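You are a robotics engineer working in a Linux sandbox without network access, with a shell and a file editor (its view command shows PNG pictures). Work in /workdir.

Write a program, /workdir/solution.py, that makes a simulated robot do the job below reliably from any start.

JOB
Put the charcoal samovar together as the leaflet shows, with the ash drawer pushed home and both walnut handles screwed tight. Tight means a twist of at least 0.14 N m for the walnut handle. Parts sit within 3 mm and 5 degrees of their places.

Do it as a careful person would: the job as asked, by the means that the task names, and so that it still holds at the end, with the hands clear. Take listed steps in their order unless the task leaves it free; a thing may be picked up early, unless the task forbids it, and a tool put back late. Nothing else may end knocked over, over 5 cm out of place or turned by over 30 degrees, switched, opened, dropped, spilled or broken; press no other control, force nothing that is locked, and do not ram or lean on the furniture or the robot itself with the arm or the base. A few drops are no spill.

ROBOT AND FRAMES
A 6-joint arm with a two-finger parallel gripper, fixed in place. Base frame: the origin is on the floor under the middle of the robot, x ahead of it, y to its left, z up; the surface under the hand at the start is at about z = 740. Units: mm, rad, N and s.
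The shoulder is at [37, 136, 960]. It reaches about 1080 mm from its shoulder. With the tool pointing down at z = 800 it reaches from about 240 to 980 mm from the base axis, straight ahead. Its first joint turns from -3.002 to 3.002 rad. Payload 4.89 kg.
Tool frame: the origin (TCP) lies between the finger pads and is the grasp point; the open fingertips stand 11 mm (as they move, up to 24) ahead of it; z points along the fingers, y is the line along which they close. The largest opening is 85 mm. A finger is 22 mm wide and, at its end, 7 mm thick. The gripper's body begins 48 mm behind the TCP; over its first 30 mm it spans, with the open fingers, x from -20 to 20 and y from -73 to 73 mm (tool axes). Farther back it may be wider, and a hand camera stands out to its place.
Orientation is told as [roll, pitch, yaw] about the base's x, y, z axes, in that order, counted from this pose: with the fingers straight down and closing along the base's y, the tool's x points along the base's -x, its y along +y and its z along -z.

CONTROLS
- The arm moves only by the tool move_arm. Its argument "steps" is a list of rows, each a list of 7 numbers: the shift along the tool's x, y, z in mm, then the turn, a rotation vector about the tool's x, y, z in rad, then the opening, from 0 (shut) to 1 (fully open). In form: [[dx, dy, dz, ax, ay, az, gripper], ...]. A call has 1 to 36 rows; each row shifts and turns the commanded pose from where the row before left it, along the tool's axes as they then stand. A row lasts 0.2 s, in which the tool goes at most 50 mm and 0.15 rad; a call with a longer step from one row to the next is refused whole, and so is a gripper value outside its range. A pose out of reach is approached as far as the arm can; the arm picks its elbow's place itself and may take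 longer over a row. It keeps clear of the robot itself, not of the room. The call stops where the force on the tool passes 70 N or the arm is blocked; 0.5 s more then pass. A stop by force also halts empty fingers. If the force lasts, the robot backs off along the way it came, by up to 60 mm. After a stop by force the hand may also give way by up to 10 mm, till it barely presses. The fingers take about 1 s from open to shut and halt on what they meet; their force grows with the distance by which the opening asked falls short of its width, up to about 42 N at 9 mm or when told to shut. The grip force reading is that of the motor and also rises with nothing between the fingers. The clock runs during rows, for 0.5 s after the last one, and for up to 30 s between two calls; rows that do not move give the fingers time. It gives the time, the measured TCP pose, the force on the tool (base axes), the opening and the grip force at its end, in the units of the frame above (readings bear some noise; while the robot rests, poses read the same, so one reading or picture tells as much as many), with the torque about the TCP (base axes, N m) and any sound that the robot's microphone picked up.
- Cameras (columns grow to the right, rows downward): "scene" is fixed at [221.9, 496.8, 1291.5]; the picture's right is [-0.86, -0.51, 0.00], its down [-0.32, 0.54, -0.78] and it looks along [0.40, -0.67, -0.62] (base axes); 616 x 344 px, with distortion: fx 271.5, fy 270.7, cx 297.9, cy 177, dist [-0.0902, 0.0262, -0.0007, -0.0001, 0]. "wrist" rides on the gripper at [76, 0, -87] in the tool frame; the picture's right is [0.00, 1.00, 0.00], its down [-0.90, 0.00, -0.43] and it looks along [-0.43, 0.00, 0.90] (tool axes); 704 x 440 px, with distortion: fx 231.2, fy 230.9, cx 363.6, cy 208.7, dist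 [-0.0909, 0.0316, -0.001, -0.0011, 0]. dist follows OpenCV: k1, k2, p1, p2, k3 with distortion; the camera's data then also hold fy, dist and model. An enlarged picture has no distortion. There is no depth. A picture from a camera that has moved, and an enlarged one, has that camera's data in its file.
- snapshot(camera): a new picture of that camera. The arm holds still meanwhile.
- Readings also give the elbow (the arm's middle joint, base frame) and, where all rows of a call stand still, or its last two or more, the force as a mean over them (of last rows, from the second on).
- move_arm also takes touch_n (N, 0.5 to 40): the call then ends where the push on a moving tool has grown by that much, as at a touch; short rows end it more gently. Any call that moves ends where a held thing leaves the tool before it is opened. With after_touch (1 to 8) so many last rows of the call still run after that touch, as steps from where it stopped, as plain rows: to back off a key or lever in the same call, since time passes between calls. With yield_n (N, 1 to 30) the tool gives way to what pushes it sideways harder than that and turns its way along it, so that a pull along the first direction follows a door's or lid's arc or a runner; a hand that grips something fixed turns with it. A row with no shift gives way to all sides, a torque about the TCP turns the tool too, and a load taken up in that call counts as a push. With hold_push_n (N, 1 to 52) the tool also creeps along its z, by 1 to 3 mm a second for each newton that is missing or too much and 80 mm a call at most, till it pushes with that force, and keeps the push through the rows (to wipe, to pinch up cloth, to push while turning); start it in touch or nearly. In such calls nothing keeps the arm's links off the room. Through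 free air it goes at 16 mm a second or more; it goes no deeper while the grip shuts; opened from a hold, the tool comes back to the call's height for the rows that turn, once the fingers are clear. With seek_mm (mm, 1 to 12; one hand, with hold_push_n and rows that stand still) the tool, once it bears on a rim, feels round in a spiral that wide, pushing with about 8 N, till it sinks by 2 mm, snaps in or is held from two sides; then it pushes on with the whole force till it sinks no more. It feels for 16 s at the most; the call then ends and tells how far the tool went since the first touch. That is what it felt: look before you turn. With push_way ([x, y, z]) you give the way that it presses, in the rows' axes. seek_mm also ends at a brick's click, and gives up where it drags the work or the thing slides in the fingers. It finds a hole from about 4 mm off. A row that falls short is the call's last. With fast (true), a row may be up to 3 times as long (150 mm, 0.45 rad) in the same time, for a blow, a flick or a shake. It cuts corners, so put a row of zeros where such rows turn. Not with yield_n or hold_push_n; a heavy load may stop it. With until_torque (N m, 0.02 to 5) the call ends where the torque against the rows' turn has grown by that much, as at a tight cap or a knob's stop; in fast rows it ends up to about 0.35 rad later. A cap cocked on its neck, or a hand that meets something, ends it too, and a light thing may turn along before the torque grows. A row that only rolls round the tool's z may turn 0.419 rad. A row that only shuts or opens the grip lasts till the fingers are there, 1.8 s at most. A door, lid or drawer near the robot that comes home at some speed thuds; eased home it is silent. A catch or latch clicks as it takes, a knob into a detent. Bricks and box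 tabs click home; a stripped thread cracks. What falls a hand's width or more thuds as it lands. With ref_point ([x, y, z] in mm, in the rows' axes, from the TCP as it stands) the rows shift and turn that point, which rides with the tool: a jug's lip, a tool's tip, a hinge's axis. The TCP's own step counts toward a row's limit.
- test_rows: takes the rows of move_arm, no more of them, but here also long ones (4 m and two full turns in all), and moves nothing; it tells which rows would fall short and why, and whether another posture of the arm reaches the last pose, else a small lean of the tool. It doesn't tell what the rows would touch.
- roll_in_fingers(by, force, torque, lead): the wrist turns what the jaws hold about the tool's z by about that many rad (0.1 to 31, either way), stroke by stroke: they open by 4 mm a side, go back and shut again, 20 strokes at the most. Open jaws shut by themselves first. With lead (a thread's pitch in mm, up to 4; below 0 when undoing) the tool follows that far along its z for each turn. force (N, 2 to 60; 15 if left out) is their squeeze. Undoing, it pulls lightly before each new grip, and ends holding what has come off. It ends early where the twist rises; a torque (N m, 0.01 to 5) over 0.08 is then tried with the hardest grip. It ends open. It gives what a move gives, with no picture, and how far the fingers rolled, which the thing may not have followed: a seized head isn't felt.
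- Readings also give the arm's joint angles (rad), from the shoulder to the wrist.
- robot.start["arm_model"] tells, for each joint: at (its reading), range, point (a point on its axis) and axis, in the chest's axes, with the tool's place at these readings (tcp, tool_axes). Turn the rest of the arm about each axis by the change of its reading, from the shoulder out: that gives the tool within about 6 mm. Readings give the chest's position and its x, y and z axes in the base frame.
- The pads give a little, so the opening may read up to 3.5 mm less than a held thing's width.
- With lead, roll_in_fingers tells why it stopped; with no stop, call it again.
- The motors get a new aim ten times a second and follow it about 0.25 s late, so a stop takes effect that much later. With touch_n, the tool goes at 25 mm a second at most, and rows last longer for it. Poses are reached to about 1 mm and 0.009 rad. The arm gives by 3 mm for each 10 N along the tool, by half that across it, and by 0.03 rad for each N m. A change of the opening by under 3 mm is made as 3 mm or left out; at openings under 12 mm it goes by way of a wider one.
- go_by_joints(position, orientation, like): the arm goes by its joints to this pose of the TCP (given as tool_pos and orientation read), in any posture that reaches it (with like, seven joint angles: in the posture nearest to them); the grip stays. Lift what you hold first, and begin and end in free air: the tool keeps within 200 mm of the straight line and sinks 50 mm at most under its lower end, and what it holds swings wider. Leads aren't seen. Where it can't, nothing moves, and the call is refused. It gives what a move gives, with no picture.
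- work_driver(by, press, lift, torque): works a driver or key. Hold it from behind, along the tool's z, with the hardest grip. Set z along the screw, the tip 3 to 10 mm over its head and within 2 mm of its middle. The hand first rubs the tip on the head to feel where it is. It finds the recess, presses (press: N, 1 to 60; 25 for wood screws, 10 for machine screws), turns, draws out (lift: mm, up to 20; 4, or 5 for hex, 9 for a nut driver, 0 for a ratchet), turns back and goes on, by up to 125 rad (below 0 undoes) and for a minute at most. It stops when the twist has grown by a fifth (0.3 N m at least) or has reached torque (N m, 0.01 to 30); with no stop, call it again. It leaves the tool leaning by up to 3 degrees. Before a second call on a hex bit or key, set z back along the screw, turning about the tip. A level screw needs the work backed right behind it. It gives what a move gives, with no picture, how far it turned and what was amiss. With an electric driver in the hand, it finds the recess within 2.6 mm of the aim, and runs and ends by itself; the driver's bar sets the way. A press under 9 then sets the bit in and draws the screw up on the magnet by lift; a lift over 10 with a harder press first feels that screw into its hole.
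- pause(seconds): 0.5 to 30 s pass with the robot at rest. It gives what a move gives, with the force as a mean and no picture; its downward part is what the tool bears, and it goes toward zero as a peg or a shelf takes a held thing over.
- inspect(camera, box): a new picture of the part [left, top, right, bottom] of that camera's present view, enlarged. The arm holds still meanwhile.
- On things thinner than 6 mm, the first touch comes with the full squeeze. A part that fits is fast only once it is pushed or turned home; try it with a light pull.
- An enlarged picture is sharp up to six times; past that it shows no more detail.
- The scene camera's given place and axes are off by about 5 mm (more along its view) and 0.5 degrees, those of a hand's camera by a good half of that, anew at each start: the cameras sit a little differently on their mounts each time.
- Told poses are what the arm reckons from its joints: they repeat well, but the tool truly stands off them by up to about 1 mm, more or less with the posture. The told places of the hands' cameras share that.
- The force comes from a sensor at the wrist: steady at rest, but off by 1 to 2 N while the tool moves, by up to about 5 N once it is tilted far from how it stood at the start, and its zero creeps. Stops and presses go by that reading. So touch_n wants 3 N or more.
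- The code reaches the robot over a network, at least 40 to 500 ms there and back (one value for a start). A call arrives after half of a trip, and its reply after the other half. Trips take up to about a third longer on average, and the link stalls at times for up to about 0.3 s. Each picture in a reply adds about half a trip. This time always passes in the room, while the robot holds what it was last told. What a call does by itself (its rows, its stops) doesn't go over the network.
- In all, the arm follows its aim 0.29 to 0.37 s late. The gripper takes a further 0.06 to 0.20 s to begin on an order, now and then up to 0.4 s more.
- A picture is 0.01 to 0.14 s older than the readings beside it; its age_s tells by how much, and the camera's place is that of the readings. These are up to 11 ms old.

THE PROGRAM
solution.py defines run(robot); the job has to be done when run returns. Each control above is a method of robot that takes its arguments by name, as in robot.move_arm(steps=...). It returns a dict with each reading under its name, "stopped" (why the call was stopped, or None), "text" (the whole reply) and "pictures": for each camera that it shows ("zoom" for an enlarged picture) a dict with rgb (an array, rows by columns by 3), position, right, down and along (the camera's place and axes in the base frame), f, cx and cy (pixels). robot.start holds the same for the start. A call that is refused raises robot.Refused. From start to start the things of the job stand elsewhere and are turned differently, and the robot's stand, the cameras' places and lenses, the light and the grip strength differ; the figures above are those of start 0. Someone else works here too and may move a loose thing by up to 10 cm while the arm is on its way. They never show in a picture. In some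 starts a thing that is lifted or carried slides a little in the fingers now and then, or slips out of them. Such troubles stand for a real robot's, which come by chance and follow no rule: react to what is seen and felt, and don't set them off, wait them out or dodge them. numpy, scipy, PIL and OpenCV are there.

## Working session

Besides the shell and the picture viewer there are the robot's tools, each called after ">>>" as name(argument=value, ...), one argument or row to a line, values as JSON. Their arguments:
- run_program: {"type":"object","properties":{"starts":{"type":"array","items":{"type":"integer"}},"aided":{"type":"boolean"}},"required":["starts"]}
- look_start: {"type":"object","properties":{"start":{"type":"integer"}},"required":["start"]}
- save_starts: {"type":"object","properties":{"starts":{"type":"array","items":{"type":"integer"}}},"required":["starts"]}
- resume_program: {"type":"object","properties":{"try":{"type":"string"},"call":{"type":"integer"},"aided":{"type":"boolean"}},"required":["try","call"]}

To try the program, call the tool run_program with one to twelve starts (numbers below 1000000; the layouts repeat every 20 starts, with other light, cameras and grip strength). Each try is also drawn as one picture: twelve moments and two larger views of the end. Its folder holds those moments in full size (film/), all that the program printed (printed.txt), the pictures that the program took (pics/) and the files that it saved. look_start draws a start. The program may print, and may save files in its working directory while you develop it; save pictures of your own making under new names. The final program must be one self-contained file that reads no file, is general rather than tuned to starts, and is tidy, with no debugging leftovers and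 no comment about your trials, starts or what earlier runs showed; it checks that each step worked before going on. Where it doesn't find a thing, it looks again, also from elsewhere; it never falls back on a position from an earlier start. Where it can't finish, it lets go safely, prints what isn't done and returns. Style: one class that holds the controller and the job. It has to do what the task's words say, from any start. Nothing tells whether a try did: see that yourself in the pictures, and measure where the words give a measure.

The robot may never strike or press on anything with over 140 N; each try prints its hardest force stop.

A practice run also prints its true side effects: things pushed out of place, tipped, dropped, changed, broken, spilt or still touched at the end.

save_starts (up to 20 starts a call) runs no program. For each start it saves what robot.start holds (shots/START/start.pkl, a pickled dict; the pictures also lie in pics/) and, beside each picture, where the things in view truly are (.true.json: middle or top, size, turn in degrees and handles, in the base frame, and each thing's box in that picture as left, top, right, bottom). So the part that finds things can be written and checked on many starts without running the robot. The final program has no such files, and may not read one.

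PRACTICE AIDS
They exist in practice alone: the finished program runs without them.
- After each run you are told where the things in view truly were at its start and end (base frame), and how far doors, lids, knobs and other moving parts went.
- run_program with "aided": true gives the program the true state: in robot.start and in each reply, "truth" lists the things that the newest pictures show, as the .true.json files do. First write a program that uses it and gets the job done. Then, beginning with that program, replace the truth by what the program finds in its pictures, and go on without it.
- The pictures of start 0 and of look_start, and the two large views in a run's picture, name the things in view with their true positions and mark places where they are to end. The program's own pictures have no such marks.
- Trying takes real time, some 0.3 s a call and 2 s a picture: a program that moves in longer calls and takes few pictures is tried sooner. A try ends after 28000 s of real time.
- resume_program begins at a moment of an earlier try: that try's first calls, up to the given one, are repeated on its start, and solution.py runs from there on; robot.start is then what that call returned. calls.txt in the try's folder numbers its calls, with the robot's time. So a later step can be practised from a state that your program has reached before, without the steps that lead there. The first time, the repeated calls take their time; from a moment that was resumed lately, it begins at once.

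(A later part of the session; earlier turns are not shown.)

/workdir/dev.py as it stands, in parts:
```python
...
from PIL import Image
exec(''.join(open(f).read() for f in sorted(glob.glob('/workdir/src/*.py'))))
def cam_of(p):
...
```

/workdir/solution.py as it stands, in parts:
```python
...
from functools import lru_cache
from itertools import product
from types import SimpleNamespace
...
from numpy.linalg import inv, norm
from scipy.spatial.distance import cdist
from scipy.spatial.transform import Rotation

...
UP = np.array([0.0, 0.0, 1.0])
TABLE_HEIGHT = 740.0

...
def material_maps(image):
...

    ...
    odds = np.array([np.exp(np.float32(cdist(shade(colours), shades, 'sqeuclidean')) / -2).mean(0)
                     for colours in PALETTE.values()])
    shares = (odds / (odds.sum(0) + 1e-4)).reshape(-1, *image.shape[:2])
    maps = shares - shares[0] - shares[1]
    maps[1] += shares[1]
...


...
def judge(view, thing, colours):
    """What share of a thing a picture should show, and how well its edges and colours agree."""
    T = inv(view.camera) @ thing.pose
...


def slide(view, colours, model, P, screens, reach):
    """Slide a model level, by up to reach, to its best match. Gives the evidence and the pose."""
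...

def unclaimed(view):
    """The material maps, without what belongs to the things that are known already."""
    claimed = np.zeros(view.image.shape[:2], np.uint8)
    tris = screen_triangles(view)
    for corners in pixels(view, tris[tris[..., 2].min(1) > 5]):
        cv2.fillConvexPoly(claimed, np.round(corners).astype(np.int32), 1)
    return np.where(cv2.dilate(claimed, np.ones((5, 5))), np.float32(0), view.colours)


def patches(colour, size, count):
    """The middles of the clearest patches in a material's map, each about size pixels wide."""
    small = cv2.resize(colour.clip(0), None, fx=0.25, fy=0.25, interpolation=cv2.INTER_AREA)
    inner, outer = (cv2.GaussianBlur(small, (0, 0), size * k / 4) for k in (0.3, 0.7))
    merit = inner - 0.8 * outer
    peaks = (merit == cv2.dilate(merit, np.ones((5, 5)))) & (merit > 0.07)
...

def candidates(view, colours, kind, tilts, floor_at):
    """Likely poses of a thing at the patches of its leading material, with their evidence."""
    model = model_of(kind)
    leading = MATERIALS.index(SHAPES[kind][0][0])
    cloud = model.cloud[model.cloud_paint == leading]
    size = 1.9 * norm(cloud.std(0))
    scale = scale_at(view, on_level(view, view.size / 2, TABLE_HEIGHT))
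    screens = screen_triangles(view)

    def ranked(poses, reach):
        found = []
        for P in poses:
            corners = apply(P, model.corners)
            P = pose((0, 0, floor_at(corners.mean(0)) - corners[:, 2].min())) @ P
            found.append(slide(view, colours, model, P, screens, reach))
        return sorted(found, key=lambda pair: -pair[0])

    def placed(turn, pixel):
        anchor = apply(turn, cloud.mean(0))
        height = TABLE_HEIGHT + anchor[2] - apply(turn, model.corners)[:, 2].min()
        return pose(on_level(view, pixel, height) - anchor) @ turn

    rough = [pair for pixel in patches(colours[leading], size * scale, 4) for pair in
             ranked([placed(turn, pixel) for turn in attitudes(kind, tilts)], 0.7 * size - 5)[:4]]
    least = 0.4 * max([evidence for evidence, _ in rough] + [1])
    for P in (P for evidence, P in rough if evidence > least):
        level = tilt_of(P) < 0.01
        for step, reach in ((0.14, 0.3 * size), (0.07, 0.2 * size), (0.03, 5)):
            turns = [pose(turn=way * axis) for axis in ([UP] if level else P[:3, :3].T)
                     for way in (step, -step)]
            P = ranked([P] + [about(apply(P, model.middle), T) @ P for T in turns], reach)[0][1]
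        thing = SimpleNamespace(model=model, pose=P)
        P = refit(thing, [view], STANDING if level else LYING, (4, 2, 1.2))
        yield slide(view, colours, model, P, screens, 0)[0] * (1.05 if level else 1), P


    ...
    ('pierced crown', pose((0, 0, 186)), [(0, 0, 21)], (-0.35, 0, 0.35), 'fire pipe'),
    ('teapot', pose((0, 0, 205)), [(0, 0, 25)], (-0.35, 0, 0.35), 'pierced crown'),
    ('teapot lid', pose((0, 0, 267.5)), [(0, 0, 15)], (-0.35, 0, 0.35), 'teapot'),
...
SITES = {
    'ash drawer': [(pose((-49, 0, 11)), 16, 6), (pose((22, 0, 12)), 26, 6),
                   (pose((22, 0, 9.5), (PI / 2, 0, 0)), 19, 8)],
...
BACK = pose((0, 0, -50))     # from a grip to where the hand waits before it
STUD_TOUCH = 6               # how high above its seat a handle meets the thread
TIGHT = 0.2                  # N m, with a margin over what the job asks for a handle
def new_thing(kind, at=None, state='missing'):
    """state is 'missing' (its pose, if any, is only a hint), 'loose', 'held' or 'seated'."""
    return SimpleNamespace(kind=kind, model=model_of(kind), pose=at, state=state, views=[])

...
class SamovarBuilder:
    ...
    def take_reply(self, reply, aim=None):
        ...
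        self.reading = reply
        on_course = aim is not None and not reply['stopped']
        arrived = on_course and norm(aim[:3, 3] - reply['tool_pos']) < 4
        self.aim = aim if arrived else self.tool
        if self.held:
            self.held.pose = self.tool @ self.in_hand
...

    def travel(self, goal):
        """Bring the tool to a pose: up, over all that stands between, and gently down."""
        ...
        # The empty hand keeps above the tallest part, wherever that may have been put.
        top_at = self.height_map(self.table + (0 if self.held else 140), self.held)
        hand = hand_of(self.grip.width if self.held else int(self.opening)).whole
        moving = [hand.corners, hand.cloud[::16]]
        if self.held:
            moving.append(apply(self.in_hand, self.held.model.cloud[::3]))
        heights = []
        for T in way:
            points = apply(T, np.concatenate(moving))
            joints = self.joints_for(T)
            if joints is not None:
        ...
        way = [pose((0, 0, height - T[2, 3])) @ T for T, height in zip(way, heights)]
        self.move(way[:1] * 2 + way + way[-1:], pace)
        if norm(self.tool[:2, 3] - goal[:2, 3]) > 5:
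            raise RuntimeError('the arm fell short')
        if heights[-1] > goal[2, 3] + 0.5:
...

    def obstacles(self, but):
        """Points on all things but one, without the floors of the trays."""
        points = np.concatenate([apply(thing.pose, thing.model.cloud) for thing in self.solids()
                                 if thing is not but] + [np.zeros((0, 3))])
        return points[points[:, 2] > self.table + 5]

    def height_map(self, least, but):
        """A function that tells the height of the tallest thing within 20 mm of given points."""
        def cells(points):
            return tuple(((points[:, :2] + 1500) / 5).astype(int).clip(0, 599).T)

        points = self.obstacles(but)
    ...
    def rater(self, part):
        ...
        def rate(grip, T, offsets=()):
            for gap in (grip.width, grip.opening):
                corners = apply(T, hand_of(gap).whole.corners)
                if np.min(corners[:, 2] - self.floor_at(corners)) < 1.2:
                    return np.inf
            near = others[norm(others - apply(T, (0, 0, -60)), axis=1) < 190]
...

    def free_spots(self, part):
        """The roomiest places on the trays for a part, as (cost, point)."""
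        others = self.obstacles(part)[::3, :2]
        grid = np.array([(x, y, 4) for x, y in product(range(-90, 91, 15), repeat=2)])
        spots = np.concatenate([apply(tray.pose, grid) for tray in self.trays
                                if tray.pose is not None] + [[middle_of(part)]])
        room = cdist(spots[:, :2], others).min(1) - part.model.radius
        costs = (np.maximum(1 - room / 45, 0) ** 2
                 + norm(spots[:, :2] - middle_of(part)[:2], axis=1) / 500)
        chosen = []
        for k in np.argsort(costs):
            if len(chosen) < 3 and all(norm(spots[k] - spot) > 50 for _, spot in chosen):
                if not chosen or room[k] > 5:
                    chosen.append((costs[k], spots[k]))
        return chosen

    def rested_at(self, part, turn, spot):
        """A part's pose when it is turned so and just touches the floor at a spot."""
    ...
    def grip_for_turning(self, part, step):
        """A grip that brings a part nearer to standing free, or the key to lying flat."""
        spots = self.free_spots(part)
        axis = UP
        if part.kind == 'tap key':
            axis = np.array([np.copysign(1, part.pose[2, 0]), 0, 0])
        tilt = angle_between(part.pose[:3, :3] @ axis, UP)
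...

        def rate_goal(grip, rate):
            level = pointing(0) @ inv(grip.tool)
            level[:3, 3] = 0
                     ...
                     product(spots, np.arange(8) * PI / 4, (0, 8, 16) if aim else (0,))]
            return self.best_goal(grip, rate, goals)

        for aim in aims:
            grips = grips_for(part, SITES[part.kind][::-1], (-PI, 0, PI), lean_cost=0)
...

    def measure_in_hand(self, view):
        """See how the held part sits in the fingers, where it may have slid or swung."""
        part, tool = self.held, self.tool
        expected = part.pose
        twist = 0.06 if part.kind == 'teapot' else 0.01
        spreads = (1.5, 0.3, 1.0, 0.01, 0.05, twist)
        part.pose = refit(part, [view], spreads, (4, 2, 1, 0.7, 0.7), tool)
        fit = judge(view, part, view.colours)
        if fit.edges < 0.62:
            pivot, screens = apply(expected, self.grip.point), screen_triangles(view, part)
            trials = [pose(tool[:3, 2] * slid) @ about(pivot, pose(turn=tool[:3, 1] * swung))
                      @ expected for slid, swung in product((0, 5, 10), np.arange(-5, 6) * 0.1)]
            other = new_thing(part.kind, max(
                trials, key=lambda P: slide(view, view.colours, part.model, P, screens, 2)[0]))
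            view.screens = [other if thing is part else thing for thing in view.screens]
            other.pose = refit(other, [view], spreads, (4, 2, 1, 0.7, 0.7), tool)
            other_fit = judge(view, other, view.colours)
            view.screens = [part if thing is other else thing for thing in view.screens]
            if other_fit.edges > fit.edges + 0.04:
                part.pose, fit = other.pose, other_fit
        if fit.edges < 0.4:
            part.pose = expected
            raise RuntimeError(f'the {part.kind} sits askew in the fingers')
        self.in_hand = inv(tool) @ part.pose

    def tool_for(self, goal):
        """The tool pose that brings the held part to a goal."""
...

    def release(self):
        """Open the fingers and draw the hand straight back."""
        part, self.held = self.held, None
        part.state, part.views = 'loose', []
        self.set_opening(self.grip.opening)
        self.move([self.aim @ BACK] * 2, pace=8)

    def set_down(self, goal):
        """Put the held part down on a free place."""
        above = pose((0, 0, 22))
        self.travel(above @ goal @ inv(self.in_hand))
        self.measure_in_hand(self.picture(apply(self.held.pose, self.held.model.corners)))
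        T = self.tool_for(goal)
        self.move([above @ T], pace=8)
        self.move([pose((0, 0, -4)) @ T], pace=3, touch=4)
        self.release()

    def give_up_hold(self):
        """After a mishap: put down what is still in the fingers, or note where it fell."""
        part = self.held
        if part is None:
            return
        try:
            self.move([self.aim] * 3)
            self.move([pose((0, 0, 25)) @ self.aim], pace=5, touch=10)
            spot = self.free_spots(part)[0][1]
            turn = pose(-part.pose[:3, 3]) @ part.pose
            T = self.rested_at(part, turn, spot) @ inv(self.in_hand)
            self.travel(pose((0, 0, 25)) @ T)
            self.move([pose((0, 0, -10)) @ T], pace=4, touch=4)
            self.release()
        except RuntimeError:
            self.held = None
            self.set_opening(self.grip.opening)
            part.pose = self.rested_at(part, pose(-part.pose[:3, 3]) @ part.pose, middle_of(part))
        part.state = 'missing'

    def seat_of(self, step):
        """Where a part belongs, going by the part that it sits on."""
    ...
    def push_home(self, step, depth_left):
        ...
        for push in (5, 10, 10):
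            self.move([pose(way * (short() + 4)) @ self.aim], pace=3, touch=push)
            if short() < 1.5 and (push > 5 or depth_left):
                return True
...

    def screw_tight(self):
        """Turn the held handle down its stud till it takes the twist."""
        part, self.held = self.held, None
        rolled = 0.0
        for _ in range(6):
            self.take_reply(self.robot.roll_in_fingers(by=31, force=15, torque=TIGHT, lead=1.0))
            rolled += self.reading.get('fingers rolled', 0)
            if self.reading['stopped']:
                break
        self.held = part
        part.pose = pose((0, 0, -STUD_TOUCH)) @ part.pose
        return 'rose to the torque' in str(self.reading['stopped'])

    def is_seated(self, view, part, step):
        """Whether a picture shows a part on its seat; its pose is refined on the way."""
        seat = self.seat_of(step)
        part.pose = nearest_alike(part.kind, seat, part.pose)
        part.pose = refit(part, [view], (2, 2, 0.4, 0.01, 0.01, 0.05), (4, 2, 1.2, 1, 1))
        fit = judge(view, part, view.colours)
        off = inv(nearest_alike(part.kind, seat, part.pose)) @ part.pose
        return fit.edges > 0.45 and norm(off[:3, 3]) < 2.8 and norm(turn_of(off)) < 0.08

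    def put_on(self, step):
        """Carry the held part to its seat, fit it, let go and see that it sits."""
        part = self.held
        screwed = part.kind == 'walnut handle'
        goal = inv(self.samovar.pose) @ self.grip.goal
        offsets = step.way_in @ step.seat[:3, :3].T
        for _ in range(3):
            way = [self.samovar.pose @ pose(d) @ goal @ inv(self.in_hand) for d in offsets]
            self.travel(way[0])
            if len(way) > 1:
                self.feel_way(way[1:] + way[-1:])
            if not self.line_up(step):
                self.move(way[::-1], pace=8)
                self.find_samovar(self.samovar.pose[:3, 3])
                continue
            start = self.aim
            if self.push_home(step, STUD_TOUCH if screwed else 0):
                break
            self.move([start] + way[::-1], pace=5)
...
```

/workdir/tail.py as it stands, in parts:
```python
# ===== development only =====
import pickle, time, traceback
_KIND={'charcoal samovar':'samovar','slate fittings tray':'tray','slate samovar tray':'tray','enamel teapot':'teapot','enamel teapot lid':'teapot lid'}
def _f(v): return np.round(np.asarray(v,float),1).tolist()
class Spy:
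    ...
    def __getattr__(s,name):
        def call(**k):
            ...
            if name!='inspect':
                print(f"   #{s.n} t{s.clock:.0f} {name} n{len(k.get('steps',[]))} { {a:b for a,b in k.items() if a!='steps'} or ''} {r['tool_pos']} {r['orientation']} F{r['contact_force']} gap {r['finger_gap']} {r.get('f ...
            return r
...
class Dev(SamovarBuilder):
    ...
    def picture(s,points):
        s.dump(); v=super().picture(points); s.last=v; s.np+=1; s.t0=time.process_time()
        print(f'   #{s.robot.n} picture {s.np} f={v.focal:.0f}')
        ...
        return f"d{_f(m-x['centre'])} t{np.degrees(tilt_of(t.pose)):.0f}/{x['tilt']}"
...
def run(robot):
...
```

View /workdir/m.png

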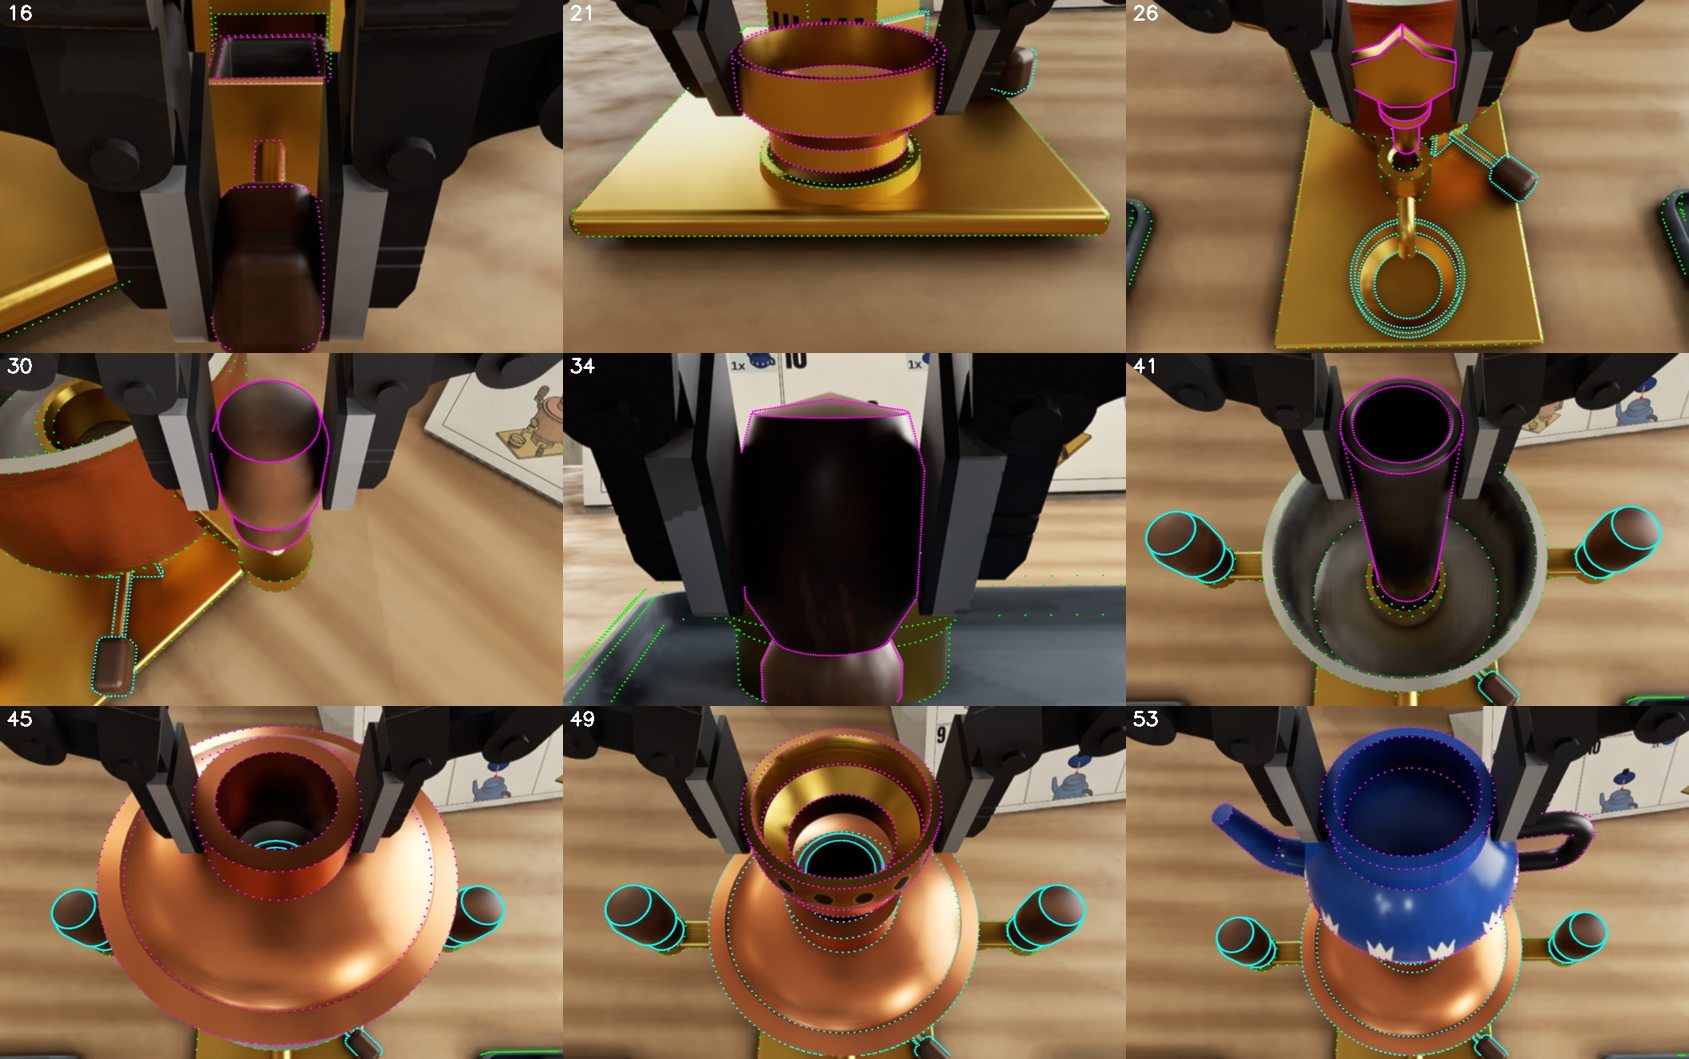

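```bash
cd /workdir; cat > ed.py <<'E'
def sub(f,a,b):
    f='/workdir/src/'+f+'.py'; s=open(f).read(); assert s.count(a)==1,(f,a,s.count(a)); open(f,'w').write(s.replace(a,b))
def between(f,a,b,new):
    f='/workdir/src/'+f+'.py'; s=open(f).read(); i=s.index(a); j=s.index(b,i) if b else len(s); open(f,'w').write(s[:i]+new+s[j:])
E
python - <<'E'
from ed import *
# ---- vision
sub('b_vis',"""                     for colours in PALETTE.values()])
    shares = (odds / (odds.sum(0) + 1e-4)).reshape(-1, *image.shape[:2])
""","""                     for colours in PALETTE.values()]).reshape(-1, *image.shape[:2])
    # Table and tray are likely only where much of them is near.
    odds[:2] *= [0.03 + 1.5 * cv2.blur(share, (101, 101))
                 for share in odds[:2] / (odds.sum(0) + 1e-4)]
    shares = odds / (odds.sum(0) + 1e-4)
""")
between('b_vis',"def unclaimed","def patches",'''def unclaimed(view):
    """The material maps, without what belongs to the things that are known already."""
    claimed = np.zeros(view.image.shape[:2], np.uint8)
    for thing in view.screens:
        tris = triangles(thing.model, inv(view.camera) @ thing.pose)
        patches = np.round(pixels(view, tris[tris[..., 2].min(1) > 5])).astype(np.int32)
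        if thing.kind in ROUND and len(patches):
            patches = [cv2.convexHull(patches.reshape(-1, 2))]
        for corners in patches:
            cv2.fillConvexPoly(claimed, corners, 1)
    return np.where(cv2.dilate(claimed, np.ones((5, 5))), np.float32(0), view.colours)


'''.replace('patches','areas'))
between('b_vis',"def candidates",None,'''def candidates(view, colours, kind, tilts, floor_at):
    """Rough poses of a thing at the patches of its leading material."""
    model = model_of(kind)
    leading = MATERIALS.index(SHAPES[kind][0][0])
    cloud = model.cloud[model.cloud_paint == leading]
    size = 1.9 * min(norm(cloud.std(0)), 2 * np.median(cloud.std(0)))
    anchors = [cloud.mean(0) + UP * z for z in ((-50, 0, 50) if kind == 'fire pipe' else (0,))]
    scale = scale_at(view, on_level(view, view.size / 2, TABLE_HEIGHT))
    screens = screen_triangles(view)

    def ranked(poses, reach):
        found = []
        for P in poses:
            corners = apply(P, model.corners)
            P = pose((0, 0, floor_at(corners.mean(0)) - corners[:, 2].min())) @ P
            found.append(slide(view, colours, model, P, screens, reach))
        return sorted(found, key=lambda pair: -pair[0])

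    def placed(pixel):
        for turn in attitudes(kind, tilts):
            for anchor in apply(turn, anchors):
                height = TABLE_HEIGHT + anchor[2] - apply(turn, model.corners)[:, 2].min()
                yield pose(on_level(view, pixel, height) - anchor) @ turn

    rough = [pair for pixel in patches(colours[leading], size * scale, 4)
             for pair in ranked(placed(pixel), 0.7 * size - 5)[:4]]
    least = 0.4 * max([evidence for evidence, _ in rough] + [1])
    for P in (P for evidence, P in rough if evidence > least):
        level = tilt_of(P) < 0.01
        for step, reach in ((0.14, 0.3 * size), (0.07, 0.2 * size), (0.03, 5)):
            turns = [pose(turn=way * axis) for axis in ([UP] if level else P[:3, :3].T)
                     for way in (step, -step)]
            P = ranked([P] + [about(apply(P, model.middle), T) @ P for T in turns], reach)[0][1]
        yield P
''')
sub('b_vis','''    """What share of a thing a picture should show, and how well its edges and colours agree."""''','''    """What share of a thing a picture should show, and how well its edges and colours agree."""''')
sub('b_vis',"def slide(",'''def agrees(fits):
    """Whether pictures, judged one by one, bear a thing out."""
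    return (len(fits) > 0 and all(fit.edges > 0.42 and fit.colours > 0.05 for fit in fits)
            and np.mean([fit.edges + 0.3 * fit.colours for fit in fits]) > 0.6)


def slide(''')
# ---- job constants
sub('c_job',"(0, 0, 205)","(0, 0, 211.3)"); sub('c_job',"267.5","273.8")
sub('c_job',"[(pose((-49, 0, 11)), 16, 6),","[(pose((-49, 0, 12)), 16, 6),")
sub('c_job',"STUD_TOUCH = 6 ","RESTING = ((0,), (PI / 2,))  # the tilts at which parts mostly rest, and those after a fall\nFALLEN = RESTING + ((0.45, 0.95), (2.1, 2.6), (PI,))\nSTUD_TOUCH = 6 ")
sub('c_job',"pose=at, state=state, views=[])","pose=at, state=state, views=[],\n                           tight=False)")
# ---- arm
sub('d_arm','''        on_course = aim is not None and not reply['stopped']
        arrived = on_course and norm(aim[:3, 3] - reply['tool_pos']) < 4
        self.aim = aim if arrived else self.tool
''','''        self.aim = self.tool if aim is None or reply['stopped'] else aim
''')
sub('d_arm',"self.move(way[:1] * 2 + way + way[-1:], pace)\n        if norm(self.tool[:2, 3] - goal[:2, 3]) > 5:\n","self.move(way[:1] * 2 + way + way[-1:] * 4, pace)\n        if norm(self.tool[:3, 3] - self.aim[:3, 3]) > 8:\n            self.aim = self.tool\n")
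between('d_arm',"    def obstacles","    def height_map",'''    def obstacles(self, but):
        """Points on all things but one, without the floors of the trays."""
        clouds = [apply(thing.pose, thing.model.cloud[thing.model.cloud[:, 2] > 5.5]
                        if thing.kind == 'tray' else thing.model.cloud)
                  for thing in self.solids() if thing is not but]
        return np.concatenate(clouds + [np.zeros((0, 3))])

    def height_over_floor(self, points):
        return np.min(points[:, 2] - self.floor_at(points))

''')
E
cat > src/e_see.py <<'E'

    # ----- looking -----------------------------------------------------------------------------

    def picture(self, points):
        """An enlarged picture from the hand's camera that takes in the given points."""
        lens = self.lens
        rays = apply(inv(self.tool @ self.mount), points)
        rays = (rays / rays[:, 2:].clip(1)).clip((-1.7, -1.1, 1), (1.7, 1.1, 1))
        matrix = np.array([[lens['f'], 0, lens['cx']], [0, lens['f'], lens['cy']], [0, 0, 1]])
        uv = cv2.projectPoints(rays, np.zeros(3), np.zeros(3), matrix,
                               np.array(lens.get('dist', np.zeros(5)), float))[0][:, 0]
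        size = np.array(lens['rgb'].shape[1::-1])
        low, high = uv.min(0).clip(0, size), uv.max(0).clip(0, size)
        half = size / 2 * np.max((high - low + 8) / size).clip(0.2, 1)
        middle = np.clip((low + high) / 2, half, size - half)
        frame = np.r_[middle - half, middle + half].round().astype(int).tolist()
        picture = self.robot.inspect(camera='wrist', box=frame)['pictures']['zoom']
        if self.gains is None:
            self.gains = colour_gains(picture['rgb'])
        hand = SimpleNamespace(kind='hand', state='known', pose=self.tool,
                               model=hand_of(int(round(self.reading['finger_gap']))).in_view)
        screens = [hand] + [thing for thing in self.solids()
                            if thing.state != 'missing' and thing.kind != 'tray']
        return make_view(picture, camera_of(picture) @ self.mount_error, self.gains, screens)

    def look_at(self, point, distance, radius, yaw=0.0, lean=-0.3, aside=0.0):
        """A picture of the surroundings of a point, taken clear of the fingers."""
        ray = np.array([-0.17, 0, 0.985])
        top_at = self.height_map(self.table + TALLEST, self.held)
        for turn, more in product((yaw, 0), (0, -0.25, 0.25, -0.5)):
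            T = (pose(point + (0, aside, 0)) @ pointing(turn, lean + more)
                 @ pose(-distance * ray - self.mount[:3, 3]))
            points = apply(T, self.moving_points())
            back = -T[:3, :3] @ ray
            T = pose(back / back[2] * max(np.max(top_at(points) + 21 - points[:, 2]), 0)) @ T
            if self.joints_for(T) is not None:
                if not self.held:
                    self.opening = OPEN
                self.travel(T)
                return self.picture(point + lathe([(radius, 0)], sides=12)[0] @ T[:3, :3].T)
        raise RuntimeError('a place cannot be looked at')

    def search(self, views, things, tilt_sets):
        """Look for those of the things that are missing in the last picture.

        What is found there must be borne out by the other pictures that show its place."""
        colours = [unclaimed(view) for view in views]

        def sights(trial):
            fits = [(view, maps, judge(view, trial, maps)) for view, maps in zip(views, colours)]
            return [fit for fit in fits if fit[2].shown > 0.6] if fits[-1][2].shown > 0.6 else []

        found = []
        for kind in sorted({thing.kind for thing in things if thing.state == 'missing'}):
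            poses = [thing.pose for thing in things
                     if thing.kind == kind and thing.state == 'missing' and thing.pose is not None]
            for tilts in tilt_sets:
                poses += candidates(views[-1], colours[-1], kind, tilts, self.floor_at)
            for trial in (new_thing(kind, P) for P in poses):
                trial.views = [view for view, _, _ in sights(trial)]
                if trial.views:
                    self.measure(trial)
                    evidence = sum(slide(view, maps, trial.model, trial.pose,
                                         screen_triangles(view), 0)[0]
                                   for view, maps in zip(views, colours))
                    found.append((evidence * (1.1 if self.stands(trial) else 1), trial))
        for _, trial in sorted(found, key=lambda entry: -entry[0]):
            apart = [(999 if thing.pose is None else norm(middle_of(thing) - middle_of(trial)),
                      thing) for thing in things if thing.kind == trial.kind]
            missing = [entry for entry in apart if entry[1].state == 'missing']
            taken = any(gap < thing.model.radius and thing.state != 'missing'
                        for gap, thing in apart)
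            if missing and not taken and agrees([fit for _, _, fit in sights(trial)]):
                thing = min(missing, key=lambda entry: entry[0])[1]
                thing.pose, thing.state = tidied(trial.kind, trial.pose), 'loose'
                thing.views = trial.views
                if thing.kind != 'tray':
                    for view in views:
                        view.screens.append(thing)
                    colours = [unclaimed(view) for view in views]

    def stands(self, thing):
        floor = self.table if thing.kind in ('samovar', 'tray') else self.floor_at(thing.pose[:3, 3])
        return tilt_of(thing.pose) < 0.08 and abs(thing.pose[2, 3] - floor) < 4

    def measure(self, thing):
        """Refine a loose thing's pose from its pictures, and let it rest on its floor."""
        if not self.stands(thing):
            thing.pose = refit(thing, thing.views, LYING, (4, 2, 1.2, 1))
        if self.stands(thing):
            thing.pose = thing.pose @ swing(UP, thing.pose[2, :3])
        if thing.kind in ('samovar', 'tray'):
            thing.pose = pose((0, 0, self.table - thing.pose[2, 3])) @ thing.pose
        else:
            over = self.height_over_floor(apply(thing.pose, thing.model.corners))
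            thing.pose = pose((0, 0, -over if -5 < over < 4 else 0)) @ thing.pose
        thing.pose = refit(thing, thing.views[-1:], STANDING, (4, 2, 1.2, 1))

    def review(self, views, wanted=None):
        """Bring the places of the loose parts up to date with the last of the pictures."""
        view = views[-1]
        for part in self.parts:
            least = 0.25 if part.kind == wanted else 0.7
            if part.state != 'loose' or judge(view, part, view.colours).shown < least:
                continue
            before = part.pose
            part.views = part.views[-1:] + [view]
            self.measure(part)
            if not agrees([judge(view, part, view.colours)]):
                part.pose, part.state, part.views = before, 'missing', []
                for other in views:
                    other.screens = [thing for thing in other.screens if thing is not part]
        if len(views) > 1:
            self.search(views, [part for part in self.parts if part.kind == wanted], FALLEN)
        self.search(views, self.parts, RESTING)

    def find(self, kind):
        """A loose part of that kind, just seen and known from two sides."""
        def likeliest():
            return min((part for part in self.parts if part.kind == kind and part.state != 'seated'),
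                       key=lambda part: (part.state != 'loose',
                                         9 if part.pose is None else tilt_of(part.pose)))

        part = likeliest()
        place = middle_of(self.samovar if part.pose is None else part)
        spots = [np.array([x, y, self.table]) for x in (420, 600, 780)
                 for y in (-520, -260, 0, 260, 520)]
        spots = [place] * 4 + sorted(spots, key=lambda spot: norm(spot - place))
        sides = cycle(((0, -0.3), (0.9, -0.3), (-0.9, -0.3), (0, 0.1)))
        views = []
        for side in islice(sides, 30):
            if part.state != 'loose' and not spots:
                break
            try:
                view = (self.look_at(middle_of(part), 270, 105, *side) if part.state == 'loose'
                        else self.look_at(spots.pop(0), 350, 170, *side))
            except RuntimeError as trouble:
                print(f'Looking for the {kind}: {trouble}.')
                continue
            views = views[-1:] + [view]
            self.review(views, kind)
            part = likeliest()
            if part.state == 'loose' and len(part.views) > 1 and part.views[-1] is view:
                return part
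        raise LookupError(f'the {kind} is nowhere to be seen')

    def shift_samovar(self, P):
        """Take a new pose for the samovar; what sits on it goes along."""
        for part in self.parts:
            if part.state == 'seated':
                part.pose = P @ inv(self.samovar.pose) @ part.pose
        self.samovar.pose = P

    def find_samovar(self, centre, others=()):
        """Look over the table from high up till the samovar, and the other things, are seen."""
        before, self.samovar.state = self.samovar.pose, 'missing'
        things = [self.samovar, *others]
        for dx, dy in ((0, 0), (-70, -300), (-70, 300), (130, 0), (130, -300), (130, 300),
                       (-170, 0)):
            try:
                view = self.look_at(np.r_[centre[:2] + (dx, dy), self.table], 500, 280, lean=0)
            except RuntimeError as trouble:
                print(f'Looking for the samovar: {trouble}.')
                continue
            view.screens = [thing for thing in view.screens if thing.state != 'seated']
            self.search([view], things, RESTING[:1])
            if all(thing.state != 'missing' for thing in things):
                break
        if self.samovar.state == 'missing':
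            raise LookupError('the samovar is nowhere to be seen')
        if before is not None:
            found, self.samovar.pose = self.samovar.pose, before
            self.shift_samovar(found)

    def calibrate(self):
        """Find how the camera truly sits on the hand, from views of the samovar all round."""
        samovar = self.samovar
        views = [self.look_at(middle_of(samovar), distance, 135, *side)
                 for distance, *side in ((260, 0, 0, -220), (250, -1.3, -0.3), (230, 0, -0.9),
                                         (250, 1.3, -0.3), (260, 0, 0, 220))]
        start = samovar.pose

        def placed(x):
            return start @ pose(x[6:9], (0, 0, x[9]))

        def placing(x):
            return [inv(view.camera @ pose(x[:3], x[3:6]) @ pose(play[:3], play[3:])) @ placed(x)
                    for view, play in zip(views, x[10:].reshape(-1, 6))]

        spreads = ([3] * 3 + [0.006] * 3 + [10, 10, 0.6, 0.05]
                   + ([0.3] * 3 + [0.0006] * 3) * len(views))
        x = adjust([(view, samovar.model, screen_triangles(view, samovar)) for view in views],
                   placing, spreads, (16, 8, 4, 2, 1.5, 1, 1, 1), 700)
        samovar.pose, error = placed(x), pose(x[:3], x[3:6])
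        for view in views:
            view.camera = view.camera @ error
        if min(judge(view, samovar, view.colours).edges for view in views) < 0.5:
            return False
        self.mount_error = self.mount_error @ error
        self.table = samovar.pose[2, 3]
        return True

    def survey(self):
        """Find the samovar, the trays and the parts on them."""
        for _ in range(3):
            self.find_samovar(np.array([610.0, 0.0]), self.trays)
            if self.calibrate():
                break
        else:
            raise LookupError('the samovar cannot be made out')
        for tray in sorted((tray for tray in self.trays if tray.pose is not None),
                           key=lambda tray: -tray.pose[1, 3]):
            views = [self.look_at(middle_of(tray), 380, 185, yaw) for yaw in (0.6, -0.6)]
            tray.state = 'missing'
            self.search(views, [tray], RESTING[:1])
            self.search(views, self.parts, RESTING)
            self.search(views[::-1], self.parts, RESTING)
E
python - <<'E'
from ed import *
sub('a_geo',"from itertools import product","from itertools import cycle, islice, product")
sub('a_geo',"from scipy.spatial.distance import cdist\n","from scipy.spatial import cKDTree\nfrom scipy.spatial.distance import cdist\n")
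sub('c_job',"STUD_TOUCH = 6 ","TALLEST = 140                # no loose part stands higher\nSTUD_TOUCH = 6 ")
sub('d_arm',"""        top_at = self.height_map(self.table + (0 if self.held else 140), self.held)
        hand = hand_of(self.grip.width if self.held else int(self.opening)).whole
        moving = [hand.corners, hand.cloud[::16]]
        if self.held:
            moving.append(apply(self.in_hand, self.held.model.cloud[::3]))
        heights = []
        for T in way:
            points = apply(T, np.concatenate(moving))
""","""        top_at = self.height_map(self.table + (0 if self.held else TALLEST), self.held)
        moving, heights = self.moving_points(), []
        for T in way:
            points = apply(T, moving)
""")
sub('d_arm',"    def travel(self, goal):",'''    def moving_points(self):
        """Points on the hand and on what it holds, in the tool's axes."""
        hand = hand_of(self.grip.width if self.held else OPEN).whole
        points = np.r_[hand.corners, hand.cloud[::16]]
        if self.held:
            return np.r_[points, apply(self.in_hand, self.held.model.cloud[::3])]
        return np.r_[points, hand_of(0).whole.corners]

    def travel(self, goal):''')
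sub('f_do',"""                corners = apply(T, hand_of(gap).whole.corners)
                if np.min(corners[:, 2] - self.floor_at(corners)) < 1.2:
""","""                if self.height_over_floor(apply(T, hand_of(gap).whole.corners)) < 1.2:
""")
between('f_do',"    def free_spots","    def rested_at",'''    def free_spots(self, part):
        """The roomiest places on the trays for a part, as (cost, point)."""
        here = middle_of(part)
        grid = np.array([(x, y, 4) for x, y in product(range(-90, 91, 15), repeat=2)])
        spots = np.concatenate([apply(tray.pose, grid) for tray in self.trays
                                if tray.pose is not None] + [[here]])
        room = cKDTree(self.obstacles(part)[:, :2]).query(spots[:, :2])[0] - part.model.radius
        costs = np.maximum(1 - room / 45, 0) ** 2 + norm(spots[:, :2] - here[:2], axis=1) / 500
        chosen = []
        for k in np.argsort(costs):
            if len(chosen) < 3 and all(norm(spots[k] - spot) > 50 for _, spot in chosen):
                chosen.append((costs[k], spots[k]))
        return chosen

''')
sub('f_do',"""        spots = self.free_spots(part)
        axis = UP
""","""        spots = self.free_spots(part)
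        others = cKDTree(self.obstacles(part))
        axis = UP
""")
sub('f_do',"""            return self.best_goal(grip, rate, goals)

        for aim""","""            return self.best_goal(grip, rate, [(cost, P) for cost, P in goals if has_room(P)])

        for aim""")
sub('f_do',"""        def rate_goal(grip, rate):
            level""","""        def has_room(P):
            points = apply(P, part.model.corners[::3])
            return np.isinf(others.query(points, distance_upper_bound=7)[0]).all()

        def rate_goal(grip, rate):
            level""")
between('f_do',"    def pick(","    def measure_in_hand",'''    def picture_of(self, part, margin):
        """A picture of a part and its surroundings from where the hand is."""
        return self.picture(middle_of(part) + (part.model.radius + margin) * SIX_WAYS)

    def pick(self, part, grip):
        """Look once more from close by, and take the part."""
        planned = part.pose
        self.opening = grip.opening
        self.travel(planned @ grip.tool @ BACK)
        self.review([self.picture_of(part, 25)], part.kind)
        if part.state != 'loose':
            raise RuntimeError(f'the {part.kind} is no longer there')
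        part.pose = nearest_alike(part.kind, part.pose, planned)
        T = part.pose @ grip.tool
        change = inv(planned @ grip.tool) @ T
        if norm(change[:3, 3]) > 10 or norm(turn_of(change)) > 0.25:
            raise RuntimeError(f'the {part.kind} lies otherwise than it seemed')
        T[2, 3] += max(1.2 - self.height_over_floor(apply(T, hand_of(grip.width).whole.corners)), 0)
        self.move([T @ BACK, T @ pose((0, 0, -35))], pace=10)
        self.move([T], pace=5, touch=6)
        if norm(self.tool[:3, 3] - T[:3, 3]) < 3:
            self.set_opening(0)
        if not -4 < self.reading['finger_gap'] - grip.width < 3:
            self.set_opening(grip.opening)
            self.move([self.aim @ BACK], pace=8)
            raise RuntimeError(f'the fingers missed the {part.kind}')
        if part.kind == 'tap key' and self.stands(part):
            self.holder.pose, self.holder.state = part.pose, 'loose'
        self.in_hand = inv(self.tool) @ part.pose
        self.in_hand[1, 3] -= apply(self.in_hand, grip.point)[1]
        self.held, self.grip, part.state = part, grip, 'held'

''')
sub('a_geo',"TABLE_HEIGHT = 740.0","SIX_WAYS = np.r_[np.eye(3), -np.eye(3)]\nTABLE_HEIGHT = 740.0")
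between('f_do',"    def measure_in_hand","    def tool_for",'''    def measure_in_hand(self, view):
        """See how the held part sits in the fingers, where it may have slid or swung."""
        part, tool = self.held, self.tool
        expected = part.pose
        spreads = (1.5, 0.3, 1.0, 0.01, 0.05, 0.06 if part.kind == 'teapot' else 0.01)

        def fitted(start):
            part.pose = start
            part.pose = refit(part, [view], spreads, (4, 2, 1, 0.7, 0.7), tool)
            return judge(view, part, view.colours).edges, part.pose

        edges, best = fitted(expected)
        if edges < 0.62:
            pivot, screens = apply(expected, self.grip.point), screen_triangles(view, part)
            trials = [pose(tool[:3, 2] * slid) @ about(pivot, pose(turn=tool[:3, 1] * swung))
                      @ expected for slid, swung in product((0, 5, 10), np.arange(-5, 6) * 0.1)]
            other = fitted(max(
                trials, key=lambda P: slide(view, view.colours, part.model, P, screens, 2)[0]))
            if other[0] > edges + 0.04:
                edges, best = other
        part.pose = best if edges > 0.35 else expected
        self.in_hand = inv(tool) @ part.pose
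        if edges <= 0.35:
            raise RuntimeError(f'the {part.kind} sits askew in the fingers')

''')
between('f_do',"    def release","    def seat_of",'''    def release(self):
        """Open the fingers and draw the hand straight back."""
        part, self.held = self.held, None
        part.state, part.views = 'loose', []
        self.set_opening(self.grip.opening)
        self.move([self.aim @ BACK] * 3, pace=8)

    def set_down(self, goal):
        """Put the held part down on a free place."""
        above = pose((0, 0, 22))
        self.travel(above @ goal @ inv(self.in_hand))
        self.measure_in_hand(self.picture(apply(self.held.pose, self.held.model.corners)))
        T = self.tool_for(goal)
        self.move([above @ T], pace=8)
        self.move([pose((0, 0, -4)) @ T], pace=3, touch=4)
        self.release()

    def give_up_hold(self):
        """After a mishap: put down what is still in the fingers, or note where it fell."""
        part = self.held
        if part is None:
            return
        turn = pose(-part.pose[:3, 3]) @ part.pose
        if tilt_of(turn) < 0.6:
            turn = swing(turn[:3, 2], UP) @ turn
        try:
            self.move([self.aim] * 3)
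            self.move([pose((0, 0, 25)) @ self.aim], pace=5, touch=10)
            T = self.rested_at(part, turn, self.free_spots(part)[0][1]) @ inv(self.in_hand)
            self.travel(pose((0, 0, 25)) @ T)
            self.move([pose((0, 0, -10)) @ T], pace=4, touch=4)
            self.release()
        except RuntimeError:
            self.held = None
            self.set_opening(self.grip.opening)
            part.pose, part.state = self.rested_at(part, turn, middle_of(part)), 'missing'

''')
between('f_do',"    def check_samovar","    def push_home",'''    def off_seat(self, part, step):
        """How far a part is from its place, as a shift and a turn."""
        off = inv(nearest_alike(part.kind, self.samovar.pose @ step.seat, part.pose)) @ part.pose
        return norm(off[:3, 3]), norm(turn_of(off))

    def check_samovar(self, view, least_shift):
        """Refine the samovar's pose from a picture; tells whether it is where it should be."""
        samovar, before = self.samovar, self.samovar.pose
        samovar.pose = refit(samovar, [view], (3, 3, 0.2, 0.001, 0.001, 0.02), (5, 2, 1.2, 1, 1))
        fit = judge(view, samovar, view.colours)
        found, samovar.pose = samovar.pose, before
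        if fit.shown > 0.1 and fit.edges < 0.45:
            return False
        if fit.shown > 0.1 and norm(found[:3, 3] - before[:3, 3]) >= least_shift:
            self.shift_samovar(found)
        return True

    def line_up(self, step):
        """Hold the part before its seat, true to what the camera shows of both."""
        part = self.held
        for _ in range(4):
            seat = self.seat_of(step)
            view = self.picture(np.r_[apply(part.pose, part.model.corners),
                                      seat[:3, 3] + SIX_WAYS * (70, 70, 0)])
            self.measure_in_hand(view)
            if not self.check_samovar(view, 1.3 if step.sits_on else 0):
                return False
            T = pose(seat[:3, :3] @ step.way_in[-1]) @ self.tool_for(self.seat_of(step))
            change = inv(self.tool) @ T
            self.feel_way([self.aim @ change] * 2)
            if norm(change[:3, 3]) < 3 and norm(turn_of(change)) < 0.04:
                break
        return True

''')
sub('f_do',"""            self.move([pose(way * (short() + 4)) @ self.aim], pace=3, touch=push)
            if short() < 1.5 and""","""            self.move([pose(way * (max(short(), 0) + 5)) @ self.aim], pace=3, touch=push)
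            if short() < 1.5 and""")
between('f_do',"    def screw_tight",None,'''    def screw_tight(self):
        """Turn the held handle down its stud till it takes the twist."""
        part, self.held = self.held, None
        for _ in range(6):
            self.take_reply(self.robot.roll_in_fingers(by=31, force=15, torque=TIGHT, lead=1.0))
            if self.reading['stopped']:
                break
        part.tight = 'rose to the torque' in str(self.reading['stopped'])
        self.held, self.grip.opening = part, self.reading['finger_gap']

    def put_on(self, step):
        """Carry the held part to its seat, fit it, let go and look how it sits."""
        part = self.held
        screwed = part.kind == 'walnut handle'
        goal = inv(self.samovar.pose) @ self.grip.goal
        begun = self.off_seat(part, step)[0] < norm(step.way_in[-1]) - 5
        for _ in range(3):
            way = [self.samovar.pose @ pose(offset) @ goal @ inv(self.in_hand)
                   for offset in step.way_in @ step.seat[:3, :3].T]
            if not begun:
                self.travel(way[0])
                self.feel_way(way[1:] + way[-1:])
                if not self.line_up(step):
                    self.move(way[::-1], pace=8)
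                    self.find_samovar(self.samovar.pose[:3, 3])
                    continue
            if screwed and (norm(self.in_hand[:2, 3]) > 2 or tilt_of(self.in_hand) < PI - 0.05):
                raise RuntimeError('the handle does not sit on the axis of the hand')
            if self.push_home(step, STUD_TOUCH if screwed else 0):
                break
            self.move(way[::-1], pace=4, touch=20)
            begun = False
        else:
            raise RuntimeError(f'the {part.kind} does not go in')
        if screwed:
            self.screw_tight()
        self.release()
        view = self.picture_of(part, 50)
        self.check_samovar(view, 1.3)
        part.pose = nearest_alike(part.kind, self.seat_of(step), part.pose)
        part.pose = refit(part, [view], (2, 2, 1, 0.02, 0.02, 0.05), (4, 2, 1.2, 1, 1))
        return agrees([judge(view, part, view.colours)])

    # ----- the job -----------------------------------------------------------------------------

    def sits(self, part, step):
        shift, turn = self.off_seat(part, step)
        return shift < 2.8 and turn < 0.08 and (part.tight or part.kind != 'walnut handle')

    def try_step(self, step):
        """Fit a part, or turn it where it cannot be taken as it lies. Gives it once it sits."""
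        part = self.find(step.kind)
        if self.sits(part, step):
            return part
        grip = self.grip_for_seat(part, step)
        if grip:
            self.pick(part, grip)
            return part if self.put_on(step) and self.sits(part, step) else None
        grip = self.grip_for_turning(part, step)
        self.pick(part, grip)
        self.set_down(grip.goal)
        return None

    def do_step(self, step):
        for _ in range(10):
            try:
                step.part = self.try_step(step)
            except (RuntimeError, self.robot.Refused) as trouble:
                print(f'Once more: {trouble}.')
                self.give_up_hold()
            if step.part:
                step.part.state = 'seated'
                return
        raise LookupError(f'the {step.kind} could not be fitted')

    def run(self):
        try:
            self.survey()
            for step in self.steps:
                self.do_step(step)
            self.look_at(middle_of(self.samovar) + (0, 0, 70), 380, 190, 0.4, -0.75)
        except (LookupError, RuntimeError, self.robot.Refused) as trouble:
            print(f'Stopped: {trouble}.')
            self.give_up_hold()
        left = [step.kind for step in self.steps if step.part is None]
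        print('Not done: ' + ', '.join(left) + '.' if left else 'The samovar is put together.')


def run(robot):
    SamovarBuilder(robot).run()
''')
s=open('tail.py').read()
s=s.replace("def _f(v):","_log=open('log.txt','w',buffering=1); _print=print\ndef print(*a):\n    _print(*a,file=_log)\n    if str(a[0])[:4] in ('Once','Stop','Not ','The ','END ','Look','Trac'): _print(*a)\ndef _f(v):")
a=s.index("    def is_seated"); b=s.index("    def calibrate")
s=s[:a]+'''    def sits(s,part,step):
        r=super().sits(part,step); seat=s.samovar.pose@step.seat
        if s.off_seat(part,step)[0]<30: print('SEATED',r,part.kind,'off',_f(part.pose[:3,3]-seat[:3,3]),turn_of(inv(nearest_alike(part.kind,seat,part.pose))@part.pose).round(3))
        return r
    def take_reply(s,reply,aim=None):
        if aim is not None and not reply['stopped'] and norm(aim[:3,3]-reply['tool_pos'])>2: print('      LAG',_f(reply['tool_pos']-aim[:3,3]),reply['text'][-200:].replace('\\n',' / ') if norm(aim[:3,3]-reply['tool_pos'])>5 else '')
        super().take_reply(reply,aim)
'''+s[b:]
s=s.replace("traceback.print_exc(); ","")
s=s.replace("v=super().picture(points); s.last=v;","v=super().picture(points); s.last=v; v.mount_error=s.mount_error;")
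s=s.replace("    try: d.run()","    try: d.survey() if MODE=='survey' else d.run()")
s=s.replace("import pickle, time, traceback\n","import pickle, time, traceback\nMODE='job'\n")
s=s.replace("if 'sound' in l or 'heard' in l]","if 'sound' in l.lower() or 'hear' in l.lower()]")
open('tail.py','w').write(s)
E
cat > mk.sh <<'E'
#!/bin/sh
cd /workdir; if [ "$1" = final ]; then cat src/*.py > solution.py; else cat src/*.py tail.py | sed "s/^MODE='job'/MODE='${1:-job}'/" > solution.py; fi; python -c "import ast;ast.parse(open('solution.py').read())"; python -m pyflakes solution.py 2>/dev/null | head
E
./mk.sh survey
cat > q.py <<'E'
exec(open('/workdir/rp.py').read())
import time
def report(b,d):
    tr=[true_pose(t) for t in d['truth'] if t['name'] in KIND]
    for p in b.parts:
        if p.state=='loose':
            e=min([(norm(middle_of(p)-apply(P,p.model.middle)),tilt_of(P)) for k,P in tr if k==p.kind] or [(999,0)])
            f=judge(p.views[-1],p,p.views[-1].colours)
            print(f'   {p.kind} err {e[0]:.1f} tilt {tilt_of(p.pose):.2f}/{e[1]:.2f} e{f.edges:.2f} c{f.colours:.2f} views {len(p.views)}')
for run,ns in (('013_start12',(8,)),('013_start12',(44,)),('013_start12',(8,54)),('013_start3',(7,))):
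    V=[]
    for n in ns:
        b,v,d=replay(run,n); V.append(v)
    for p in b.parts:
        if p.state!='seated': p.pose=None; p.state='missing'
    for v in V: v.screens=[t for t in v.screens if t.kind=='hand']+[t for t in b.solids() if t.kind!='tray']
    t=time.time(); b.search(V,b.parts,RESTING); print(run,ns,time.time()-t); report(b,d)
E
python q.py
```

```text
013_start12 (8,) 12.62045693397522
   ash drawer err 0.7 tilt 0.00/0.00 e0.75 c0.68 views 1
   tap key err 0.8 tilt 0.00/0.00 e0.74 c0.80 views 1
   walnut handle err 0.5 tilt 0.00/0.00 e0.68 c0.59 views 1
   walnut handle err 0.8 tilt 0.00/0.00 e0.62 c0.64 views 1
   fire pipe err 1.2 tilt 0.00/0.00 e0.84 c0.46 views 1
   pierced crown err 1.2 tilt 0.00/0.00 e0.82 c0.79 views 1
013_start12 (44,) 8.216843843460083
   tank lid err 0.4 tilt 0.00/0.00 e0.80 c0.70 views 1
   teapot lid err 1.1 tilt 0.00/0.00 e0.81 c0.77 views 1
013_start12 (8, 54) 5.283280849456787
   fire pipe err 0.9 tilt 0.00/0.00 e0.72 c0.47 views 2
   pierced crown err 1.2 tilt 0.00/0.00 e0.82 c0.71 views 2
013_start3 (7,) 11.09945273399353
   ash drawer err 1.5 tilt 0.00/0.00 e0.75 c0.66 views 1
   tap key err 1.2 tilt 0.00/0.00 e0.70 c0.79 views 1
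   walnut handle err 0.2 tilt 1.59/1.57 e0.58 c0.82 views 1
   walnut handle err 1.0 tilt 0.00/0.00 e0.61 c0.72 views 1
   fire pipe err 1.8 tilt 0.00/0.00 e0.82 c0.42 views 1
   pierced crown err 1.1 tilt 0.00/0.00 e0.84 c0.81 views 1
```

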